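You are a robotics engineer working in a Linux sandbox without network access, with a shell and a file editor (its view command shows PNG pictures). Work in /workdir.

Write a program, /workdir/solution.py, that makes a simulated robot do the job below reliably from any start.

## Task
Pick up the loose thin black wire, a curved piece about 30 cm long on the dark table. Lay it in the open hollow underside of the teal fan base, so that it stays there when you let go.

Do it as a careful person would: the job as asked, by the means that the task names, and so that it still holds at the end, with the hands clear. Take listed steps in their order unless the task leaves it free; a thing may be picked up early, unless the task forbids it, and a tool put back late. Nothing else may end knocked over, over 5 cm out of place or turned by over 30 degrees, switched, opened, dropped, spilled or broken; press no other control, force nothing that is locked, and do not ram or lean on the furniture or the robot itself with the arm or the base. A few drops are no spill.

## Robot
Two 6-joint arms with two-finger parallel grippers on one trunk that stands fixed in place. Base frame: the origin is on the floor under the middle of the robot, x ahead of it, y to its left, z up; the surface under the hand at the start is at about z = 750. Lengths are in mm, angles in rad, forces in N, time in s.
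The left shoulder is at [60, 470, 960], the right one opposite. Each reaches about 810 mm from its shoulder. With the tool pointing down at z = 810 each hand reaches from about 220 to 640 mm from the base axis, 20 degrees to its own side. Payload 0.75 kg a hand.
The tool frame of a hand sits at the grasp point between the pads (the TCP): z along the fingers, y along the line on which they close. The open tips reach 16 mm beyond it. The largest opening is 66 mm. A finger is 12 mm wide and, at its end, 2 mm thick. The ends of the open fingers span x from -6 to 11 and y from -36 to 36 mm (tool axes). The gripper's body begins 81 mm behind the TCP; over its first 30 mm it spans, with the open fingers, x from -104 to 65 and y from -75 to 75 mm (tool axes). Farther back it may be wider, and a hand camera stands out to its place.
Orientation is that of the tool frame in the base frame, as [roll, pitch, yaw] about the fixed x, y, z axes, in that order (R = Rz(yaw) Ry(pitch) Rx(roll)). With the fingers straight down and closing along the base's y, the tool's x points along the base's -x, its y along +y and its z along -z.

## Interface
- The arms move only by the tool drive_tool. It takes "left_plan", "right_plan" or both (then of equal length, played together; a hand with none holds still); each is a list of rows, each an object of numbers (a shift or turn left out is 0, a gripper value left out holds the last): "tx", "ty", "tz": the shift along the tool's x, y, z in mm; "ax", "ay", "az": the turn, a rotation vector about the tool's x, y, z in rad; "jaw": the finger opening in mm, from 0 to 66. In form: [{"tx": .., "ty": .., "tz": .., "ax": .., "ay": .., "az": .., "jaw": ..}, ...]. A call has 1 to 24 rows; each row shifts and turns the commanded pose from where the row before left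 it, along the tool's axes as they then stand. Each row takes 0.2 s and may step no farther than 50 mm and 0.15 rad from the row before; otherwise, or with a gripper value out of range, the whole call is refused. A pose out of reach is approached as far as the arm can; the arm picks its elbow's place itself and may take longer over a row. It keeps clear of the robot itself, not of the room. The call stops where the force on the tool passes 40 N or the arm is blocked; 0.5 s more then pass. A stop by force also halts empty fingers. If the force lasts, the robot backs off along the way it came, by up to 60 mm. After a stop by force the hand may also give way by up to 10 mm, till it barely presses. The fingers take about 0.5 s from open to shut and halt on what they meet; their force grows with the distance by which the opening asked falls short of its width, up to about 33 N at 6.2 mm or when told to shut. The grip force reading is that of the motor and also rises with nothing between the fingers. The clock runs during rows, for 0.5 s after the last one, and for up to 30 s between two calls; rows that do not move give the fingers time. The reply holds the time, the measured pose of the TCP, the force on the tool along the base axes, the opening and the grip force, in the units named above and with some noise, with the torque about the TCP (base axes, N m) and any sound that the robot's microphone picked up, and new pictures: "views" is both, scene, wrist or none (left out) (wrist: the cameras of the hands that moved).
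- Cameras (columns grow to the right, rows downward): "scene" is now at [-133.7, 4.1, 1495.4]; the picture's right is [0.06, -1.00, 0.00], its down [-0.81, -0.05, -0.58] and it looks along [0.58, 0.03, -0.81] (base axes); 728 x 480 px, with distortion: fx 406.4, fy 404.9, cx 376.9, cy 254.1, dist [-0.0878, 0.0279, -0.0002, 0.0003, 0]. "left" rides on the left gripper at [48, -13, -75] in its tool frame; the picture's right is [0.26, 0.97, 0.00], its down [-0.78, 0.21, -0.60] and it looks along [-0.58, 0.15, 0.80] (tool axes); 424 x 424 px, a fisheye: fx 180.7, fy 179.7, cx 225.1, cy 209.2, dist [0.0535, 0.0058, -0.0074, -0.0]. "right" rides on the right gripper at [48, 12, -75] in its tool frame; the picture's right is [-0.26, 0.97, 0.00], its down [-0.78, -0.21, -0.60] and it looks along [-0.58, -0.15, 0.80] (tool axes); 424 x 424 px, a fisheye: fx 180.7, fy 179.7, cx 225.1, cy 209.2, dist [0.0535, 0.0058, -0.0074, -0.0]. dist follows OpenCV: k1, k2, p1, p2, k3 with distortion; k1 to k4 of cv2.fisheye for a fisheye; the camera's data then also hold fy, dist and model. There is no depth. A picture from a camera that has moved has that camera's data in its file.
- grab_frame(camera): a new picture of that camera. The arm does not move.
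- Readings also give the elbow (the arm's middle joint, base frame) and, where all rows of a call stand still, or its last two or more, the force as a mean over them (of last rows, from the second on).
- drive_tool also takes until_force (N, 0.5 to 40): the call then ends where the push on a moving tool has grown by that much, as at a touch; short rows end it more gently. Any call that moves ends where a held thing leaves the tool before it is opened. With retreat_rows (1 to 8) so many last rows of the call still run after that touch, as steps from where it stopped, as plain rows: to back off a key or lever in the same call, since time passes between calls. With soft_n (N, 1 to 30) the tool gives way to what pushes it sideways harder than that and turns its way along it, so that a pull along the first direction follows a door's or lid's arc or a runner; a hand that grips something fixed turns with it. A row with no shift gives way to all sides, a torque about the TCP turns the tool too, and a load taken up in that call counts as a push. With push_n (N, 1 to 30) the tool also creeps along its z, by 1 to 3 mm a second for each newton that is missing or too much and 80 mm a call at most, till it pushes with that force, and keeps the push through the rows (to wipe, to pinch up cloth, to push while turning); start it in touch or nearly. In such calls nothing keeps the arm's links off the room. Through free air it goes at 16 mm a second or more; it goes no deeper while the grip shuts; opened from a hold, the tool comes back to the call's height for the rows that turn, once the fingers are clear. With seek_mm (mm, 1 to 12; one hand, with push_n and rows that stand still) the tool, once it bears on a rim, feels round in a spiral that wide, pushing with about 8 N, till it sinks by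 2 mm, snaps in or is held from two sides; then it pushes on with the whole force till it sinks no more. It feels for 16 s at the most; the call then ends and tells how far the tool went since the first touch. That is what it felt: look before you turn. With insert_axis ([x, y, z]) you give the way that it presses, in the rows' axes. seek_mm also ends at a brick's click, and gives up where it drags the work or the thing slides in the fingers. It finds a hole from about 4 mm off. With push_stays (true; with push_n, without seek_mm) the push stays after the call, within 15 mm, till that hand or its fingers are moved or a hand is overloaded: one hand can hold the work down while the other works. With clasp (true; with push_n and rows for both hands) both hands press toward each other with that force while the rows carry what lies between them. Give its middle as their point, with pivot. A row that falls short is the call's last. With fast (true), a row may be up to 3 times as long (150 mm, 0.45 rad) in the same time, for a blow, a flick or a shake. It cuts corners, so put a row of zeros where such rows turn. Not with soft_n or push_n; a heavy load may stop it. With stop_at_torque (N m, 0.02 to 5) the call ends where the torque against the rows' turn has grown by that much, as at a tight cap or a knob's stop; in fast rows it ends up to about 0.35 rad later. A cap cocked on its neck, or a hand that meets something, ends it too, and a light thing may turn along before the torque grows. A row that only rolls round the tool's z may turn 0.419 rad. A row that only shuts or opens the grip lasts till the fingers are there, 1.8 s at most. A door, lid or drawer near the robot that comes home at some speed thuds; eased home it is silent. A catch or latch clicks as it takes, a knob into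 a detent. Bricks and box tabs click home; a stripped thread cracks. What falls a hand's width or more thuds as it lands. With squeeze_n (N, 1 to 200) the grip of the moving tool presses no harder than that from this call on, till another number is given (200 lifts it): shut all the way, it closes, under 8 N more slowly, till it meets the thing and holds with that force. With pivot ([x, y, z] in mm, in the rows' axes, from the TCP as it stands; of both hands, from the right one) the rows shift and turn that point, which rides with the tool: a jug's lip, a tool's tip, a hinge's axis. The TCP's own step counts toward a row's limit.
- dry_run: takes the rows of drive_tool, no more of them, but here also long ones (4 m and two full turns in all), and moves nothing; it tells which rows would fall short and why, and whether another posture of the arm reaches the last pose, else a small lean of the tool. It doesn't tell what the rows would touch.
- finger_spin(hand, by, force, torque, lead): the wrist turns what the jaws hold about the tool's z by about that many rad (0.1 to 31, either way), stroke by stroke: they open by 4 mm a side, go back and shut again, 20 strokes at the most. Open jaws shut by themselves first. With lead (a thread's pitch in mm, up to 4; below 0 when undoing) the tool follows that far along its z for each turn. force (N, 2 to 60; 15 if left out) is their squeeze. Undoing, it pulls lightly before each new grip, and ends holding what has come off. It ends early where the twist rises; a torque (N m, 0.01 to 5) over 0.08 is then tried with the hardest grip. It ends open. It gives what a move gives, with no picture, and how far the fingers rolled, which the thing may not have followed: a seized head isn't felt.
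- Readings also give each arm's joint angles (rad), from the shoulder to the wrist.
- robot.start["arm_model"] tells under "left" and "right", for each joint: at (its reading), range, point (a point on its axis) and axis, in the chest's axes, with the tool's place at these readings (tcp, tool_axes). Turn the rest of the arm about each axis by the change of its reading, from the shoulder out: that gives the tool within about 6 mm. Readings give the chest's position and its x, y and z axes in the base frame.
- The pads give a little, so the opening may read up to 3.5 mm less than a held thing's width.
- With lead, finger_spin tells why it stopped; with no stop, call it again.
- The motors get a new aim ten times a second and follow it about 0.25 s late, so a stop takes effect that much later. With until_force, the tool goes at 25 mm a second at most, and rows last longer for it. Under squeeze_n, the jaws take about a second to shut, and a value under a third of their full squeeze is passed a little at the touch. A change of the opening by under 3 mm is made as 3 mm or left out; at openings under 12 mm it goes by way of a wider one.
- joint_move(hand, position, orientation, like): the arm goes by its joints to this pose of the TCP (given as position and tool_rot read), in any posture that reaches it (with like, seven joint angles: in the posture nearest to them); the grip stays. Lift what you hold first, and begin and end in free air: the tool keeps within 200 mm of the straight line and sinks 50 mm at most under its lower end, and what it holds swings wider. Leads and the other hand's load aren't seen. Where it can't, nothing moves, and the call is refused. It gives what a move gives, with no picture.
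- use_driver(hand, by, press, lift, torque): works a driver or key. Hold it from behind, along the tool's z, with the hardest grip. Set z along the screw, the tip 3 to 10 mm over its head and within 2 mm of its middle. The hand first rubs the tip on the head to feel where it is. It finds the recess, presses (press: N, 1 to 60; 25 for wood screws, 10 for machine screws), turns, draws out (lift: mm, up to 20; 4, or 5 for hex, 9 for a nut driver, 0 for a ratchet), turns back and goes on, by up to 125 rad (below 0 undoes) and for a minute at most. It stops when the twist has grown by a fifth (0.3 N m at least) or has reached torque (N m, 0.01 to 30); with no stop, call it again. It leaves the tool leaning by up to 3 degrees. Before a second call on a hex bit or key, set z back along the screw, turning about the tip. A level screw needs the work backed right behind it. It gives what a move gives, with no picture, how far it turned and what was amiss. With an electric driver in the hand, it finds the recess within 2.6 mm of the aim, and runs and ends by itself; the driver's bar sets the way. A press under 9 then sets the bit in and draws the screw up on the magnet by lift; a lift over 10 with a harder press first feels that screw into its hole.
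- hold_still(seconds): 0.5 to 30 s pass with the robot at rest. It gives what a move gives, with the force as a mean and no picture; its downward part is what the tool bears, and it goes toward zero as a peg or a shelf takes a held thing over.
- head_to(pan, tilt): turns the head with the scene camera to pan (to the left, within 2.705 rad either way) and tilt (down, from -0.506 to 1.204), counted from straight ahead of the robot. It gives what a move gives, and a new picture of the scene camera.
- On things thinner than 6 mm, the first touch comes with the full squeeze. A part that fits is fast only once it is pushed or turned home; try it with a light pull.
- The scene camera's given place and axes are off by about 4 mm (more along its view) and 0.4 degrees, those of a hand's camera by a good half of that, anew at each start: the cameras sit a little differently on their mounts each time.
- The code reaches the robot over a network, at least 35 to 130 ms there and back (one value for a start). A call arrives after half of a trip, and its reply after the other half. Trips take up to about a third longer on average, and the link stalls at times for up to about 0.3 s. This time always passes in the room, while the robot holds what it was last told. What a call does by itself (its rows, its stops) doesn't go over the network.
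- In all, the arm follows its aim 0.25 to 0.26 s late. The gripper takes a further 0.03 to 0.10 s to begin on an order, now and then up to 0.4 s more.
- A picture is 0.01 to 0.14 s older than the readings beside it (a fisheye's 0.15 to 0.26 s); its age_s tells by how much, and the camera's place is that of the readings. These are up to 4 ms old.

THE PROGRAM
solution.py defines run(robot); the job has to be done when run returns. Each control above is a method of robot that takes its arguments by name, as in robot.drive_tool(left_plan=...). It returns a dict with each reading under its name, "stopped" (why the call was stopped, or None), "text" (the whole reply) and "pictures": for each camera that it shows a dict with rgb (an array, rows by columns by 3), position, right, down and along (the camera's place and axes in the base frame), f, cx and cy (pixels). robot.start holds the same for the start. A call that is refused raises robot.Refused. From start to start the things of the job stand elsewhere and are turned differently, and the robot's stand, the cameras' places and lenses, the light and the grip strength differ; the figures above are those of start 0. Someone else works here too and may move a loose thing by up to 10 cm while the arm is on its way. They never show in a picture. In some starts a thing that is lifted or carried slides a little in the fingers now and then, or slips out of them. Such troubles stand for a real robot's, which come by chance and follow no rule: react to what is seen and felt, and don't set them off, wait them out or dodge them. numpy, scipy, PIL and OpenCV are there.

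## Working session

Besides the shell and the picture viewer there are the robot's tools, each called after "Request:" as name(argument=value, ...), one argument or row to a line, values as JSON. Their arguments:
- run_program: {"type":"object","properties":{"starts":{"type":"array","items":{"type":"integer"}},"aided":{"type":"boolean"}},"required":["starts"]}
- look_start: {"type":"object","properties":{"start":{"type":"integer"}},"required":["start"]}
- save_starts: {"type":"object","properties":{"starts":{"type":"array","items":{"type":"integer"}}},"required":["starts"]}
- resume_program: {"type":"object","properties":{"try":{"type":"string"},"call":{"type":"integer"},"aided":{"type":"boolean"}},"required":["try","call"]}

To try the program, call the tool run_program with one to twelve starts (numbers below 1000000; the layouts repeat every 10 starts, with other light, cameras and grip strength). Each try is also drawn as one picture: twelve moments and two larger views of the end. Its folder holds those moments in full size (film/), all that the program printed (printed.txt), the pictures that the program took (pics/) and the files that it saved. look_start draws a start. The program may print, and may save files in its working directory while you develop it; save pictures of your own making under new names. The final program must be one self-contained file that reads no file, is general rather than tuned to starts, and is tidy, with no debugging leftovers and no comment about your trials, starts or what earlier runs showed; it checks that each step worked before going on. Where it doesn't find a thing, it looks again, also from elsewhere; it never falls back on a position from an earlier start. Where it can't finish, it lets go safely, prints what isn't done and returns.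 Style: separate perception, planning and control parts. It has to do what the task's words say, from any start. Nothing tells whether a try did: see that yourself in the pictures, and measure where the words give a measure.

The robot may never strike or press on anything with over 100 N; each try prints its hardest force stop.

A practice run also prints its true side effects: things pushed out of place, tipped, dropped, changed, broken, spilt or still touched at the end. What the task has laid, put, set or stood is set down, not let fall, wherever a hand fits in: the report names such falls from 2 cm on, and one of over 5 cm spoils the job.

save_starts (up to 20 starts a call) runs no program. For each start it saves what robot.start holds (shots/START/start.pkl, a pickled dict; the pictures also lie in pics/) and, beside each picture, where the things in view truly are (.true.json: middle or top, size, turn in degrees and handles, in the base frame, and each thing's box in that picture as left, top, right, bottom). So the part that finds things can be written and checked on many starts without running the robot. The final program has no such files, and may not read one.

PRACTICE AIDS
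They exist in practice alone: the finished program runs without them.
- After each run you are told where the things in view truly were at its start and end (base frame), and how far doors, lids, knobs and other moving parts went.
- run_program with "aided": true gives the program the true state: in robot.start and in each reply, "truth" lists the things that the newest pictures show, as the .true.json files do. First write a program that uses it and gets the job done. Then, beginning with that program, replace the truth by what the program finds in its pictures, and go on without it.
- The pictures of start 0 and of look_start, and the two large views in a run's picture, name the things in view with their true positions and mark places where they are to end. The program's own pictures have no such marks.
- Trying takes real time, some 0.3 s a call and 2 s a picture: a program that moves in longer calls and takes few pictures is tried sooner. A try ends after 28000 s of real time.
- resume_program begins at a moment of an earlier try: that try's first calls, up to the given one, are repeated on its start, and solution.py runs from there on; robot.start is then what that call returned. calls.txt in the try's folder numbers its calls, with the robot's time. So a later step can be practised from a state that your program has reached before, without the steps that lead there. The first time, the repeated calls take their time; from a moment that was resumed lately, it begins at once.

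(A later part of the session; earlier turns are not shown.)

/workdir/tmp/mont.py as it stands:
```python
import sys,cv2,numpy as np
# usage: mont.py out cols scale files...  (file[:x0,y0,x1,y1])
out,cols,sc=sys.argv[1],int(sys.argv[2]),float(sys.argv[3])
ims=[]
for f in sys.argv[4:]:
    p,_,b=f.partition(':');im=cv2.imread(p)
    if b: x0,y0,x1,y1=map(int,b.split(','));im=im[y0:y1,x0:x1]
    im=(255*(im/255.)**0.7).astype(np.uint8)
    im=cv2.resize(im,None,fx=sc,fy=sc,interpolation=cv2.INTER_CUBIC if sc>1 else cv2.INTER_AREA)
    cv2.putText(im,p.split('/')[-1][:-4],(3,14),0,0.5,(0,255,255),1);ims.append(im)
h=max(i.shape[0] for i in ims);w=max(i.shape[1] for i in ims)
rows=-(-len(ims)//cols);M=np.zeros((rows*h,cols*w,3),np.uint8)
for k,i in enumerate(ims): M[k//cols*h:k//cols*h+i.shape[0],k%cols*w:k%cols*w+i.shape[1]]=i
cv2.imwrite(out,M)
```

Request:
run_program(
  starts=[60,61,62,67,68,69],
  aided=true,
)

```text
start 60: the program ran to its end; ended at 199 s after 166 calls; force stops 1, the hardest at 48 N; side effects: black wire is still touched; picture: runs/017_start60/film.png
truly, at the start (base frame, mm): black wire middle [250.0, 233.0, 751.0]; fan base middle [562.0, 151.0, 785.0], turned -7.0 degrees; yellow screwdriver middle [574.0, -418.0, 758.0], turned -51.0 degrees; capacitor middle [619.0, -442.0, 761.0], turned -14.0 degrees; guard nut middle [703.0, -525.0, 757.0], turned -90.0 degrees; bottom plate middle [721.0, -642.0, 798.0], turned -83.0 degrees; rear guard middle [704.0, -687.0, 815.0], turned -90.0 degrees
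truly, at the end (base frame, mm): black wire middle [260.0, 261.0, 754.0]; fan base middle [562.0, 151.0, 785.0], turned -7.0 degrees; yellow screwdriver middle [574.0, -418.0, 758.0], turned -51.0 degrees; capacitor middle [619.0, -442.0, 761.0], turned -14.0 degrees; pliers middle [321.0, 642.0, 758.0], turned 0.0 degrees; guard nut middle [703.0, -525.0, 757.0], turned -90.0 degrees; insulating tape middle [490.0, 610.0, 759.0], turned -90.0 degrees; white motor lead middle [700.0, -334.0, 762.0]; yellow motor lead middle [698.0, -333.0, 758.0]; blue motor lead middle [700.0, -339.0, 754.0]; bottom plate middle [721.0, -642.0, 798.0], turned -83.0 degrees; red motor lead middle [708.0, -336.0, 758.0]; rear guard middle [704.0, -687.0, 815.0], turned -90.0 degrees; swing knob middle [616.0, -185.0, 758.0], turned -95.0 degrees

start 61: the program ran to its end; ended at 178 s after 144 calls; force stops 0; side effects: none; picture: runs/017_start61/film.png
truly, at the start (base frame, mm): black wire middle [300.0, 183.0, 751.0]; fan base middle [535.0, 103.0, 785.0], turned 172.0 degrees; speed switch middle [449.0, 119.0, 789.0], turned 172.0 degrees
truly, at the end (base frame, mm): black wire middle [287.0, 197.0, 751.0]; fan base middle [535.0, 103.0, 785.0], turned 172.0 degrees; speed switch middle [449.0, 119.0, 789.0], turned 172.0 degrees; pliers middle [371.0, 592.0, 758.0], turned 0.0 degrees; yellow screwdriver middle [624.0, -468.0, 758.0], turned -51.0 degrees; capacitor middle [669.0, -492.0, 761.0], turned -14.0 degrees

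start 62: the program ran to its end; ended at 179 s after 158 calls; force stops 0; side effects: none; picture: runs/017_start62/film.png
truly, at the start (base frame, mm): black wire middle [300.0, 233.0, 751.0]; fan base middle [474.0, 188.0, 785.0], turned -176.0 degrees; yellow screwdriver middle [624.0, -418.0, 758.0], turned -51.0 degrees; capacitor middle [669.0, -442.0, 761.0], turned -14.0 degrees; pliers middle [371.0, 642.0, 758.0], turned 0.0 degrees
truly, at the end (base frame, mm): black wire middle [302.0, 230.0, 751.0]; fan base middle [474.0, 188.0, 785.0], turned -176.0 degrees; speed switch middle [387.0, 186.0, 789.0], turned -176.0 degrees; yellow screwdriver middle [624.0, -418.0, 758.0], turned -51.0 degrees; capacitor middle [669.0, -442.0, 761.0], turned -14.0 degrees; pliers middle [371.0, 642.0, 758.0], turned 0.0 degrees

start 67: the program ran to its end; ended at 183 s after 164 calls; force stops 0; side effects: none; picture: runs/017_start67/film.png
truly, at the start (base frame, mm): black wire middle [250.0, 183.0, 751.0]; fan base middle [428.0, 46.0, 785.0], turned 83.0 degrees; speed switch middle [442.0, 132.0, 789.0], turned 83.0 degrees
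truly, at the end (base frame, mm): black wire middle [246.0, 201.0, 751.0]; fan base middle [428.0, 46.0, 785.0], turned 83.0 degrees; off key middle [413.0, 122.0, 770.0], slid to -0.0 (shut 0.0, open 6.0); speed switch middle [442.0, 132.0, 789.0], turned 83.0 degrees; pliers middle [321.0, 592.0, 758.0], turned 0.0 degrees; yellow screwdriver middle [574.0, -468.0, 758.0], turned -51.0 degrees; insulating tape middle [490.0, 560.0, 759.0], turned -90.0 degrees; capacitor middle [619.0, -492.0, 761.0], turned -14.0 degrees
truly, parts that move: off key slides from 0 (shut) to 6 (open) mm: -0 at the start, -0 to -0 on the way, -0 at the end

start 68: the program ran to its end; ended at 188 s after 160 calls; force stops 0; side effects: none; picture: runs/017_start68/film.png
truly, at the start (base frame, mm): black wire middle [250.0, 283.0, 751.0]; fan base middle [473.0, 180.0, 785.0], turned -89.0 degrees; yellow screwdriver middle [574.0, -368.0, 758.0], turned -51.0 degrees; capacitor middle [619.0, -392.0, 761.0], turned -14.0 degrees; guard nut middle [703.0, -475.0, 757.0], turned -90.0 degrees; rear guard middle [704.0, -637.0, 815.0], turned -90.0 degrees; bottom plate middle [721.0, -592.0, 798.0], turned -83.0 degrees; front guard middle [704.0, -637.0, 786.0], turned -90.0 degrees
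truly, at the end (base frame, mm): black wire middle [251.0, 287.0, 751.0]; fan base middle [473.0, 180.0, 785.0], turned -89.0 degrees; high key middle [443.0, 105.0, 770.0], slid to -0.0 (shut 0.0, open 6.0); medium key middle [461.0, 106.0, 770.0], slid to -0.0 (shut 0.0, open 6.0); low key middle [480.0, 106.0, 770.0], slid to -0.0 (shut 0.0, open 6.0); speed switch middle [471.0, 93.0, 789.0], turned -89.0 degrees; yellow screwdriver middle [574.0, -368.0, 758.0], turned -51.0 degrees; off key middle [498.0, 107.0, 770.0], slid to -0.0 (shut 0.0, open 6.0); pliers middle [321.0, 692.0, 758.0], turned 0.0 degrees; capacitor middle [619.0, -392.0, 761.0], turned -14.0 degrees; guard nut middle [703.0, -475.0, 757.0], turned -90.0 degrees; rear guard middle [704.0, -637.0, 815.0], turned -90.0 degrees; bottom plate middle [721.0, -592.0, 798.0], turned -83.0 degrees; front guard middle [704.0, -637.0, 786.0], turned -90.0 degrees
truly, parts that move: high key slides from 0 (shut) to 6 (open) mm: -0 at the start, -0 to -0 on the way, -0 at the end; low key slides from 0 (shut) to 6 (open) mm: -0 at the start, -0 to -0 on the way, -0 at the end; off key slides from 0 (shut) to 6 (open) mm: -0 at the start, -0 to -0 on the way, -0 at the end; medium key slides from 0 (shut) to 6 (open) mm: -0 at the start, -0 to -0 on the way, -0 at the end

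start 69: the program ran to its end; ended at 175 s after 152 calls; force stops 0; side effects: none; picture: runs/017_start69/film.png
truly, at the start (base frame, mm): black wire middle [250.0, 283.0, 751.0]; fan base middle [516.0, 193.0, 785.0], turned 3.0 degrees; pliers middle [321.0, 692.0, 758.0], turned 0.0 degrees; front cover middle [628.0, -44.0, 765.0], turned -74.0 degrees; swing knob middle [616.0, -135.0, 758.0], turned -95.0 degrees; insulating tape middle [490.0, 660.0, 759.0], turned -90.0 degrees
truly, at the end (base frame, mm): black wire middle [252.0, 279.0, 751.0]; fan base middle [516.0, 193.0, 785.0], turned 3.0 degrees; medium key middle [590.0, 184.0, 770.0], slid to -0.0 (shut 0.0, open 6.0); high key middle [591.0, 165.0, 770.0], slid to -0.0 (shut 0.0, open 6.0); pliers middle [321.0, 692.0, 758.0], turned 0.0 degrees; yellow screwdriver middle [574.0, -368.0, 758.0], turned -51.0 degrees; capacitor middle [619.0, -392.0, 761.0], turned -14.0 degrees; insulating tape middle [490.0, 660.0, 759.0], turned -90.0 degrees
truly, parts that move: medium key slides from 0 (shut) to 6 (open) mm: -0 at the start, -0 to -0 on the way, -0 at the end; high key slides from 0 (shut) to 6 (open) mm: -0 at the start, -0 to -0 on the way, -0 at the end
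```

```bash
cd /workdir; for v in 1 2 3 4; do echo "variant $v"; for d in runs/017_start*; do echo -n "${d##*start}: "; grep "^EXP $v" $d/log.txt | cut -c7- | sed 's/\[\] *//' | tr '\n' '|'; echo; done; done
```

```text
variant 1
60: off 1.4 2.0/0.1 2.6 2.0/0.1 MISS 2.0 |off 0.3 2.3/0.0 1.5 2.3/0.1 MISS 2.0 |off 0.4 1.2/2.4 -0.7 1.2/2.4 held 18.0 |
61: off -2.4 1.9/0.1 -1.4 1.6/1.8 held 18.0 |off -0.1 2.2/0.1 0.2 2.2/0.0 MISS 2.0 |off -2.0 1.9/0.2 0.5 1.9/0.1 MISS 2.0 |
62: off 2.3 1.4/3.0 -0.9 1.4/2.6 held 19.0 |off 1.3 2.4/0.0 0.4 2.4/0.1 MISS 2.0 |off -0.1 1.0/0.0 -3.3 1.0/0.0 MISS 2.0 |
67: off -1.3 2.0/0.0 -1.2 2.0/0.1 MISS 2.0 |off -1.4 2.0/0.1 -3.1 2.0/0.0 MISS 5.0 |off -1.6 1.6/1.1 0.7 1.6/1.5 held 23.0 |
68: off 0.3 1.6/1.1 0.1 1.6/1.0 held 22.0 |off 2.3 1.4/1.3 0.0 1.4/1.2 held 28.0 |off 2.8 1.4/1.6 0.3 1.4/1.2 held 29.0 |
69: off -1.1 1.6/0.6 0.1 1.6/0.7 held 21.0 |off -1.2 1.6/0.5 0.0 1.6/1.1 held 21.0 |off -0.2 1.8/0.2 0.6 1.8/0.6 held 20.0 |
variant 2
60: off 0.4 3.5/4.0 18.0 2.3/0.0 MISS 2.0 |off -0.1 2.0/2.4 15.7 1.6/1.4 held 13.0 |off 0.0 2.7/4.5 16.1 2.0/0.1 held 12.0 |
61: off 2.9 0.3/0.0 5.4 0.3/0.0 MISS 2.0 |off 3.4 2.2/0.1 4.9 2.2/0.1 MISS 2.0 |off 1.5 4.0/5.0 21.2 2.2/0.1 MISS 2.0 noshift|
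62: off 3.4 1.8/0.0 13.5 1.8/0.1 held 12.0 |off 2.2 1.4/2.9 10.3 1.4/2.7 held 11.0 |off 1.5 2.1/0.7 10.8 2.1/0.1 MISS 3.0 |
67: off 0.1 1.6/1.0 3.9 1.6/0.7 held 19.0 |off 0.4 2.9/8.3 21.8 1.2/2.5 held 15.0 ['left hand): the held thing left '] |off 2.4 3.5/3.9 9.3 0.0/26.2 held 23.0 |
68: off 3.6 4.3/5.2 18.8 2.2/0.2 MISS 2.0 |off -0.9 1.4/1.5 4.6 1.4/1.3 held 26.0 |off 2.3 1.8/2.7 9.5 1.4/1.4 held 24.0 |
69: off -1.0 0.5/0.1 4.2 0.5/0.0 MISS 2.0 |off 1.1 1.8/0.7 13.9 2.1/0.1 MISS 2.0 |off -1.4 1.6/2.4 17.6 1.3/1.8 held 16.0 |
variant 3
60: off 1.8 1.2/1.1 0.3 1.2/1.8 held 17.0 |off 0.9 1.6/1.3 1.5 1.6/1.7 held 17.0 |off 0.1 0.4/0.0 -1.3 0.4/0.0 held 18.0 noshift|
61: off -0.6 1.6/2.1 -0.3 1.6/1.6 held 18.0 |off -0.5 1.6/0.2 0.3 1.6/0.2 held 19.0 |off 1.5 1.9/0.1 -1.1 1.9/0.0 MISS 2.0 noshift|
62: off 1.6 1.4/1.7 1.8 1.4/1.3 held 17.0 |off -0.7 0.7/0.1 -0.6 0.7/0.1 MISS 2.0 |off -2.6 2.1/0.0 -0.3 2.1/0.0 MISS 3.0 |
67: off -1.1 2.6/3.4 7.1 1.9/2.5 held 21.0 |off 0.1 1.4/0.9 0.9 1.4/1.5 held 23.0 |off 2.3 2.0/0.6 1.7 1.3/2.1 held 22.0 |
68: off 1.4 1.9/0.0 2.3 1.9/0.1 held 22.0 |off -0.4 1.6/1.5 0.6 1.6/1.0 held 30.0 |off 2.8 1.9/0.1 0.2 0.0/23.1 held 22.0 |
69: off 1.2 1.6/1.1 0.5 1.6/1.4 held 21.0 |off -0.7 1.6/1.2 -0.6 1.6/1.4 held 22.0 |off -0.8 1.3/2.2 -0.7 1.3/2.5 held 20.0 |
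variant 4
60: off -1.5 2.0/0.1 6.1 2.0/0.0 MISS 2.0 |off 0.2 1.6/2.8 14.7 1.2/2.3 MISS 5.0 ['left hand): the held thing left '] |off 2.2 0.8/0.0 4.0 0.8/0.1 held 22.0 |
61: off 3.8 0.9/0.1 3.7 0.9/0.1 MISS 2.0 |off 4.6 0.9/0.0 4.8 0.9/0.2 MISS 2.0 |off 3.6 1.9/0.1 1.7 1.9/0.0 MISS 2.0 |
62: off 0.1 2.1/0.0 3.7 2.1/0.0 MISS 2.0 |off 2.5 1.4/2.0 8.5 1.4/1.9 held 11.0 |off 2.0 2.4/1.0 8.7 1.4/2.4 held 15.0 |
67: off 0.7 2.9/4.4 19.1 2.0/0.0 MISS 6.0 |off -1.3 3.1/6.0 12.2 1.6/0.9 held 24.0 |off 2.6 1.4/2.4 2.7 1.4/2.8 held 22.0 |
68: off 0.0 1.6/1.7 3.5 1.6/2.4 held 28.0 |off 2.0 1.3/1.6 14.8 1.4/1.9 held 26.0 noshift|off 3.2 0.0/24.6 2.9 1.4/1.2 held 25.0 |
69: off -3.6 2.6/2.3 9.6 1.8/0.3 held 18.0 |off -3.5 2.3/0.1 11.7 2.3/0.0 MISS 2.0 |off 0.3 1.3/2.2 11.6 1.3/1.9 held 18.0 |
```

```bash
cd /workdir; for s in 60 64; do grep -E "WIRES|SETBACK|PLAN|GRIP" runs/016_start$s/log.txt | cut -c1-120; done; cd tmp; d=../runs/016_start64; e=../runs/016_start60; ls $d | grep dbg | tr '\n' ' '; ls $e | grep dbg | tr '\n' ' '
```

```text
WIRES 1 ['152/152/0.09', '63/63/0.08', '201/29/0.11', '22/21/0.05']
WIRES 2 ['342/303/0.12', '52/23/0.05', '19/19/0.05', '13/13/0.04']
GRIP [255.87 287.13 750.     0.     0.    -1.98] (np.float64(242.6929437882166), np.float64(1.0)) 1.0
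SETBACK the fingers do not close on the wire
WIRES 3 ['72/72/0.07', '49/49/0.07', '72/16/0.10', '35/15/0.07']
WIRES 4 ['159/80/0.11', '47/47/0.09', '27/27/0.06', '31/31/0.05']
WIRES 5 ['127/75/0.10', '53/53/0.07', '47/38/0.07', '12/12/0.04']
WIRES 6 ['157/97/0.09', '60/60/0.07', '14/14/0.05', '11/11/0.05']
WIRES 7 ['242/189/0.08', '57/22/0.11', '47/45/0.05', '39/31/0.05']
WIRES 8 ['136/121/0.08', '67/27/0.07', '27/20/0.05', '19/19/0.05']
WIRES 9 ['51/51/0.08', '127/36/0.09', '27/27/0.04', '51/23/0.05']
WIRES 10 ['71/71/0.09', '59/50/0.08', '85/45/0.09', '54/22/0.13']
WIRES 11 ['148/103/0.10', '51/51/0.08', '18/18/0.05', '9/9/0.05']
WIRES 12 ['171/102/0.10', '92/76/0.07', '18/17/0.04', '11/11/0.05']
WIRES 13 ['62/62/0.07', '55/55/0.07', '30/30/0.05', '14/14/0.05']
WIRES 14 ['49/49/0.10', '147/35/0.10', '25/25/0.05', '20/20/0.05']
WIRES 15 ['195/102/0.10', '50/50/0.08', '45/28/0.08', '27/27/0.05']
WIRES 16 ['164/109/0.09', '97/97/0.10', '79/77/0.05', '86/73/0.05']
WIRES 17 ['150/99/0.09', '50/50/0.08', '54/43/0.06', '39/25/0.09']
WIRES 18 ['64/64/0.08', '63/63/0.07', '71/28/0.08', '26/26/0.06']
WIRES 19 ['137/95/0.10', '66/66/0.08', '20/20/0.05', '14/14/0.05']
WIRES 20 ['148/89/0.11', '44/44/0.08', '22/22/0.07', '30/30/0.05']
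WIRES 21 ['279/194/0.10', '48/18/0.05', '14/14/0.04', '11/11/0.04']
WIRES 22 ['107/57/0.13', '54/54/0.09', '53/44/0.09', '19/19/0.04']
GRIP [ 2.4920e+02  2.6804e+02  7.5000e+02  0.0000e+00 -0.0000e+00 -4.1000e-01] (np.float64(203.99617807444886), np.float
PLAN [557.1  153.99   6.16] [ 14.4   0.  200.2]
SETBACK the hand cannot reach into the hollow
WIRES 23 ['73/73/0.07', '29/29/0.07', '74/21/0.07', '19/19/0.07']
WIRES 24 ['154/101/0.07', '93/69/0.08', '29/29/0.05', '16/16/0.05']
WIRES 25 ['113/101/0.08', '48/35/0.09', '47/38/0.06', '46/10/0.15']
WIRES 26 ['93/70/0.09', '113/38/0.07', '12/12/0.05', '11/11/0.05']
WIRES 27 ['70/67/0.06', '44/34/0.07', '27/27/0.07', '43/32/0.05']
WIRES 28 ['84/67/0.08', '56/56/0.08', '198/25/0.09', '38/11/0.07']
WIRES 29 ['94/67/0.08', '41/34/0.10', '34/34/0.08', '24/14/0.08']
WIRES 30 ['161/121/0.07', '72/65/0.07', '29/2/0.16', '13/5/0.05']
WIRES 31 ['75/63/0.08', '45/45/0.09', '78/35/0.08', '79/28/0.06']
WIRES 32 ['72/63/0.07', '42/35/0.07', '43/43/0.06', '42/29/0.08']
WIRES 33 ['116/116/0.06', '39/39/0.05', '26/26/0.08', '25/25/0.04']
WIRES 34 ['78/78/0.09', '69/69/0.06', '41/41/0.07', '79/31/0.09']
WIRES 35 ['92/70/0.07', '50/50/0.08', '42/42/0.09', '44/34/0.08']
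WIRES 36 ['97/75/0.08', '41/41/0.07', '90/30/0.06', '21/21/0.04']
WIRES 37 ['124/107/0.07', '44/44/0.08', '40/33/0.07', '29/29/0.05']
WIRES 38 ['87/62/0.07', '86/58/0.06', '40/40/0.08', '28/28/0.05']
WIRES 39 ['42/42/0.07', '125/22/0.08', '26/26/0.05', '19/19/0.05']
WIRES 40 ['98/66/0.05', '39/39/0.05', '24/24/0.04', '28/22/0.04']
WIRES 41 ['81/76/0.10', '31/31/0.06', '37/18/0.09', '44/17/0.09']
WIRES 42 ['86/81/0.07', '63/24/0.09', '41/23/0.08', '59/22/0.05']
WIRES 43 ['89/61/0.07', '84/39/0.07', '34/34/0.06', '58/12/0.07']
WIRES 44 ['30/30/0.06', '24/20/0.06', '19/19/0.06', '27/14/0.07']
WIRES 45 ['105/96/0.06', '84/62/0.05', '67/60/0.05', '45/45/0.05']
WIRES 1 ['157/157/0.09', '66/66/0.09', '70/15/0.10', '28/7/0.06']
WIRES 2 ['344/314/0.17', '17/17/0.06', '46/17/0.05', '14/10/0.05']
GRIP [2.3791e+02 2.3746e+02 7.5000e+02 1.3000e-01 1.5000e-01 8.7000e-01] (np.float64(194.2012643199564), np.float64(-1.0
PLAN [ 5.4357e+02  1.4114e+02 -2.0000e-01] [ 17.    0.  183.3]
SETBACK the wire is not in the fingers
WIRES 5 ['26/26/0.08', '46/13/0.11', '16/16/0.07', '20/20/0.05']
WIRES 6 ['73/56/0.12', '48/41/0.05', '30/30/0.06', '50/32/0.05']
WIRES 7 ['88/65/0.12', '108/22/0.13', '39/32/0.08', '73/53/0.04']
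WIRES 8 ['39/27/0.10', '103/18/0.15', '30/30/0.04', '16/15/0.07']
WIRES 9 ['34/34/0.08', '18/18/0.10', '38/23/0.06', '18/18/0.05']
WIRES 10 ['346/269/0.07', '134/108/0.07', '62/62/0.08', '42/42/0.09']
WIRES 11 ['124/114/0.05', '109/24/0.11', '16/16/0.09', '39/20/0.04']
WIRES 12 ['32/32/0.04', '14/14/0.05', '10/9/0.05', '10/10/0.04']
WIRES 13 ['76/51/0.15', '125/38/0.13', '53/53/0.06', '56/36/0.05']
WIRES 14 ['81/60/0.12', '96/24/0.12', '32/26/0.08', '43/43/0.05']
WIRES 15 ['108/42/0.16', '37/24/0.10', '68/14/0.09', '28/10/0.11']
WIRES 16 ['81/81/0.09', '59/56/0.07', '32/11/0.14', '59/22/0.05']
WIRES 17 ['86/67/0.05', '28/28/0.08', '65/40/0.05', '31/14/0.12']
WIRES 18 ['165/146/0.06', '59/36/0.06', '52/37/0.06', '46/46/0.04']
dbg01.png dbg02.png dbg03.png dbg04.png dbg05.png dbg06.png dbg07.png dbg08.png dbg09.png dbg10.png dbg11.png dbg12.png dbg13.png dbg14.png dbg15.png dbg16.png dbg17.png dbg18.png dbg01.png dbg02.png dbg03.png dbg04.png dbg05.png dbg06.png dbg07.png dbg08.png dbg09.png dbg10.png dbg11.png dbg12.png dbg13.png dbg14.png dbg15.png dbg16.png dbg17.png dbg18.png dbg19.png dbg20.png dbg21.png dbg22.png dbg23.png dbg24.png dbg25.png dbg26.png dbg27.png dbg28.png dbg29.png dbg30.png dbg31.png dbg32.png dbg33.png dbg34.png dbg35.png dbg36.png dbg37.png dbg38.png dbg39.png dbg40.png dbg41.png dbg42.png dbg43.png dbg44.png dbg45.png 
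```

```bash
cd /workdir/tmp; d=../runs/016_start64; e=../runs/016_start60; python3 mont.py m.png 3 1.3 $e/dbg04.png:0,0,424,330 $e/dbg21.png:0,0,424,330 $e/dbg25.png:0,0,424,330 $d/dbg07.png:0,0,424,330 $d/dbg14.png:0,0,424,330 $d/dbg05.png:150,130,574,460
```

```text
(no output)
```

View /workdir/tmp/m.png

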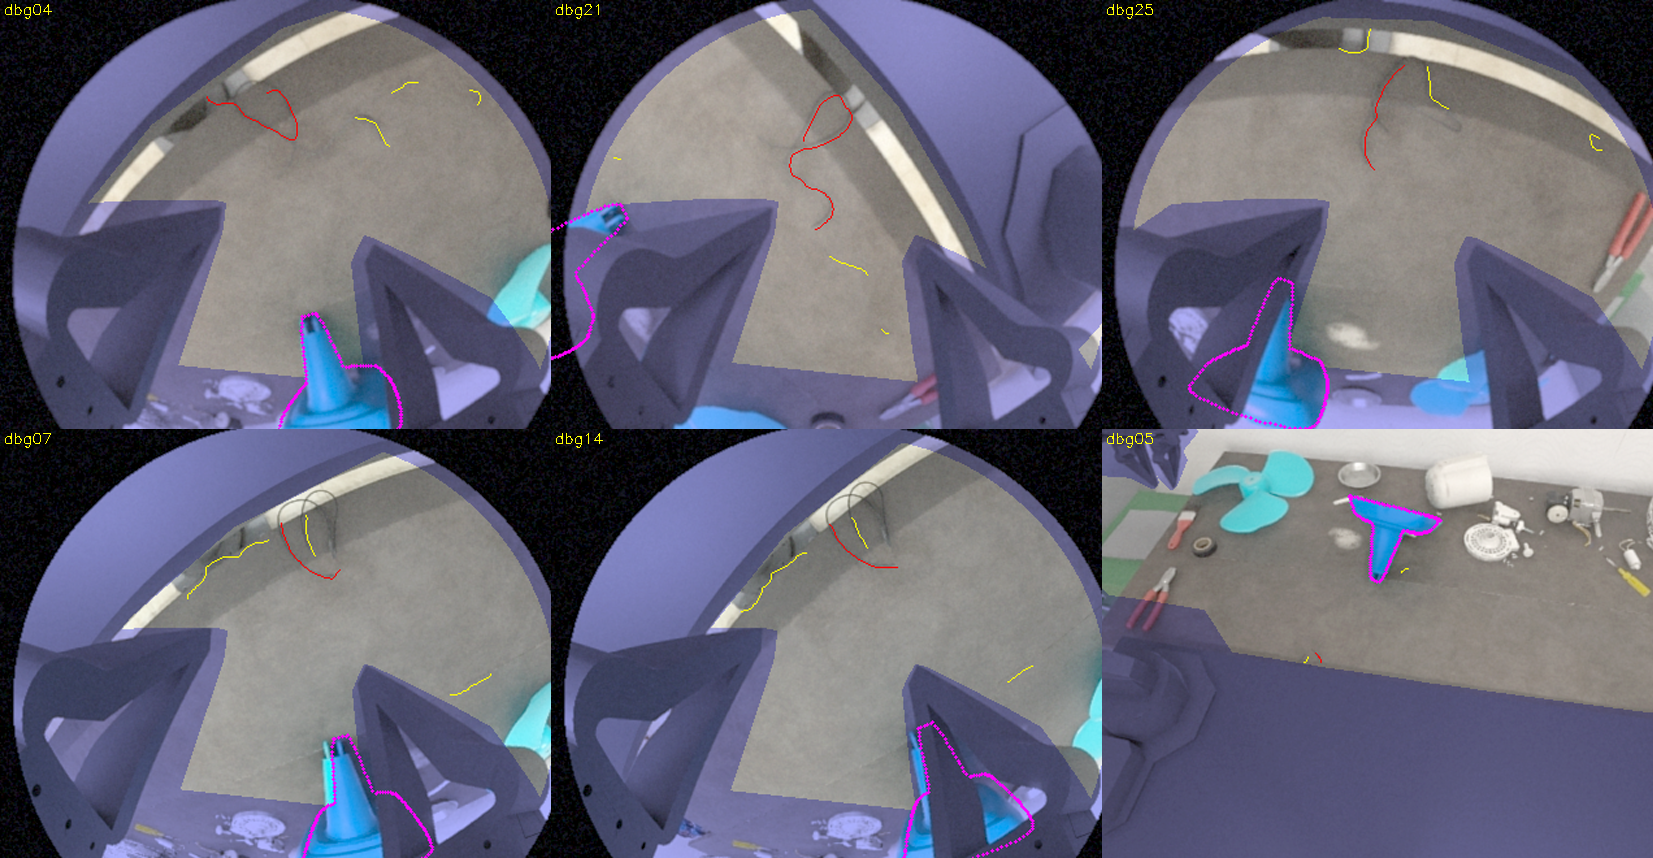

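```bash
cd /workdir; for s in 67 68 66; do echo == $s; grep TRUE runs/016_start$s/log.txt | tail -7 | head -5 | sed 's/base.*//; s/.*local//' ; done; cd tmp; f=""; for s in 67 68; do for p in $(ls ../runs/016_start$s/pics/*_left.png | tail -5 | sed -n '1p;3p;4p'); do f="$f $p:60,0,400,270"; done; done; python3 mont.py m.png 3 1.6 $f
```

```text
== 67
 [56, -6, 307] [[63, -20, 257], [67, 18, 169], [10, 9, 344], [10, 9, 344]] 403.0 
 [53, -4, 220] [[12, 2, 264], [62, -16, 165], [64, 25, 84], [6, 6, 253]] 316.0 
 [54, -18, 50] [[48, -72, 53], [79, -44, 29], [83, 43, 24], [-18, -11, 46]] 78.0 
 [53, -18, 49] [[48, -72, 53], [80, -41, 28], [83, 43, 24], [-19, -15, 48]] 75.0 
 [53, -18, 49] [[48, -72, 53], [80, -41, 28], [83, 43, 24], [-19, -15, 48]] 75.0 
== 68
 [56, 5, 281] [[53, 55, 170], [16, 4, 278], [21, -1, 300], [74, -2, 262]] 367.0 
 [56, 6, 188] [[58, 42, 68], [10, 10, 191], [16, 5, 210], [74, -4, 147]] 276.0 
 [49, -20, 46] [[69, 50, 37], [-37, 11, 38], [56, -78, 46], [85, 0, 22]] 75.0 
 [48, -19, 45] [[69, 49, 37], [-36, 0, 25], [54, -75, 48], [81, -38, 27]] 77.0 
 [46, -17, 43] [[69, 49, 37], [-42, 0, 20], [52, -71, 50], [80, -41, 27]] 74.0 
== 66
 [82, 1, 360] [[119, -4, 353], [55, -6, 367], [55, -10, 346], [119, -4, 353]] 398.0 
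 [74, 0, 273] [[109, -10, 261], [43, -7, 270], [43, -8, 261], [109, -10, 261]] 311.0 
 [80, 6, 61] [[118, 28, 44], [37, 3, 74], [37, 2, 68], [108, -8, 68]] 80.0 
 [92, 4, 48] [[115, -12, 51], [112, 29, 24], [65, 5, 40], [60, -11, 67]] 75.0 
 [99, 4, 38] [[121, -8, 34], [115, 28, 13], [71, 8, 41], [81, -29, 52]] 54.0 
```

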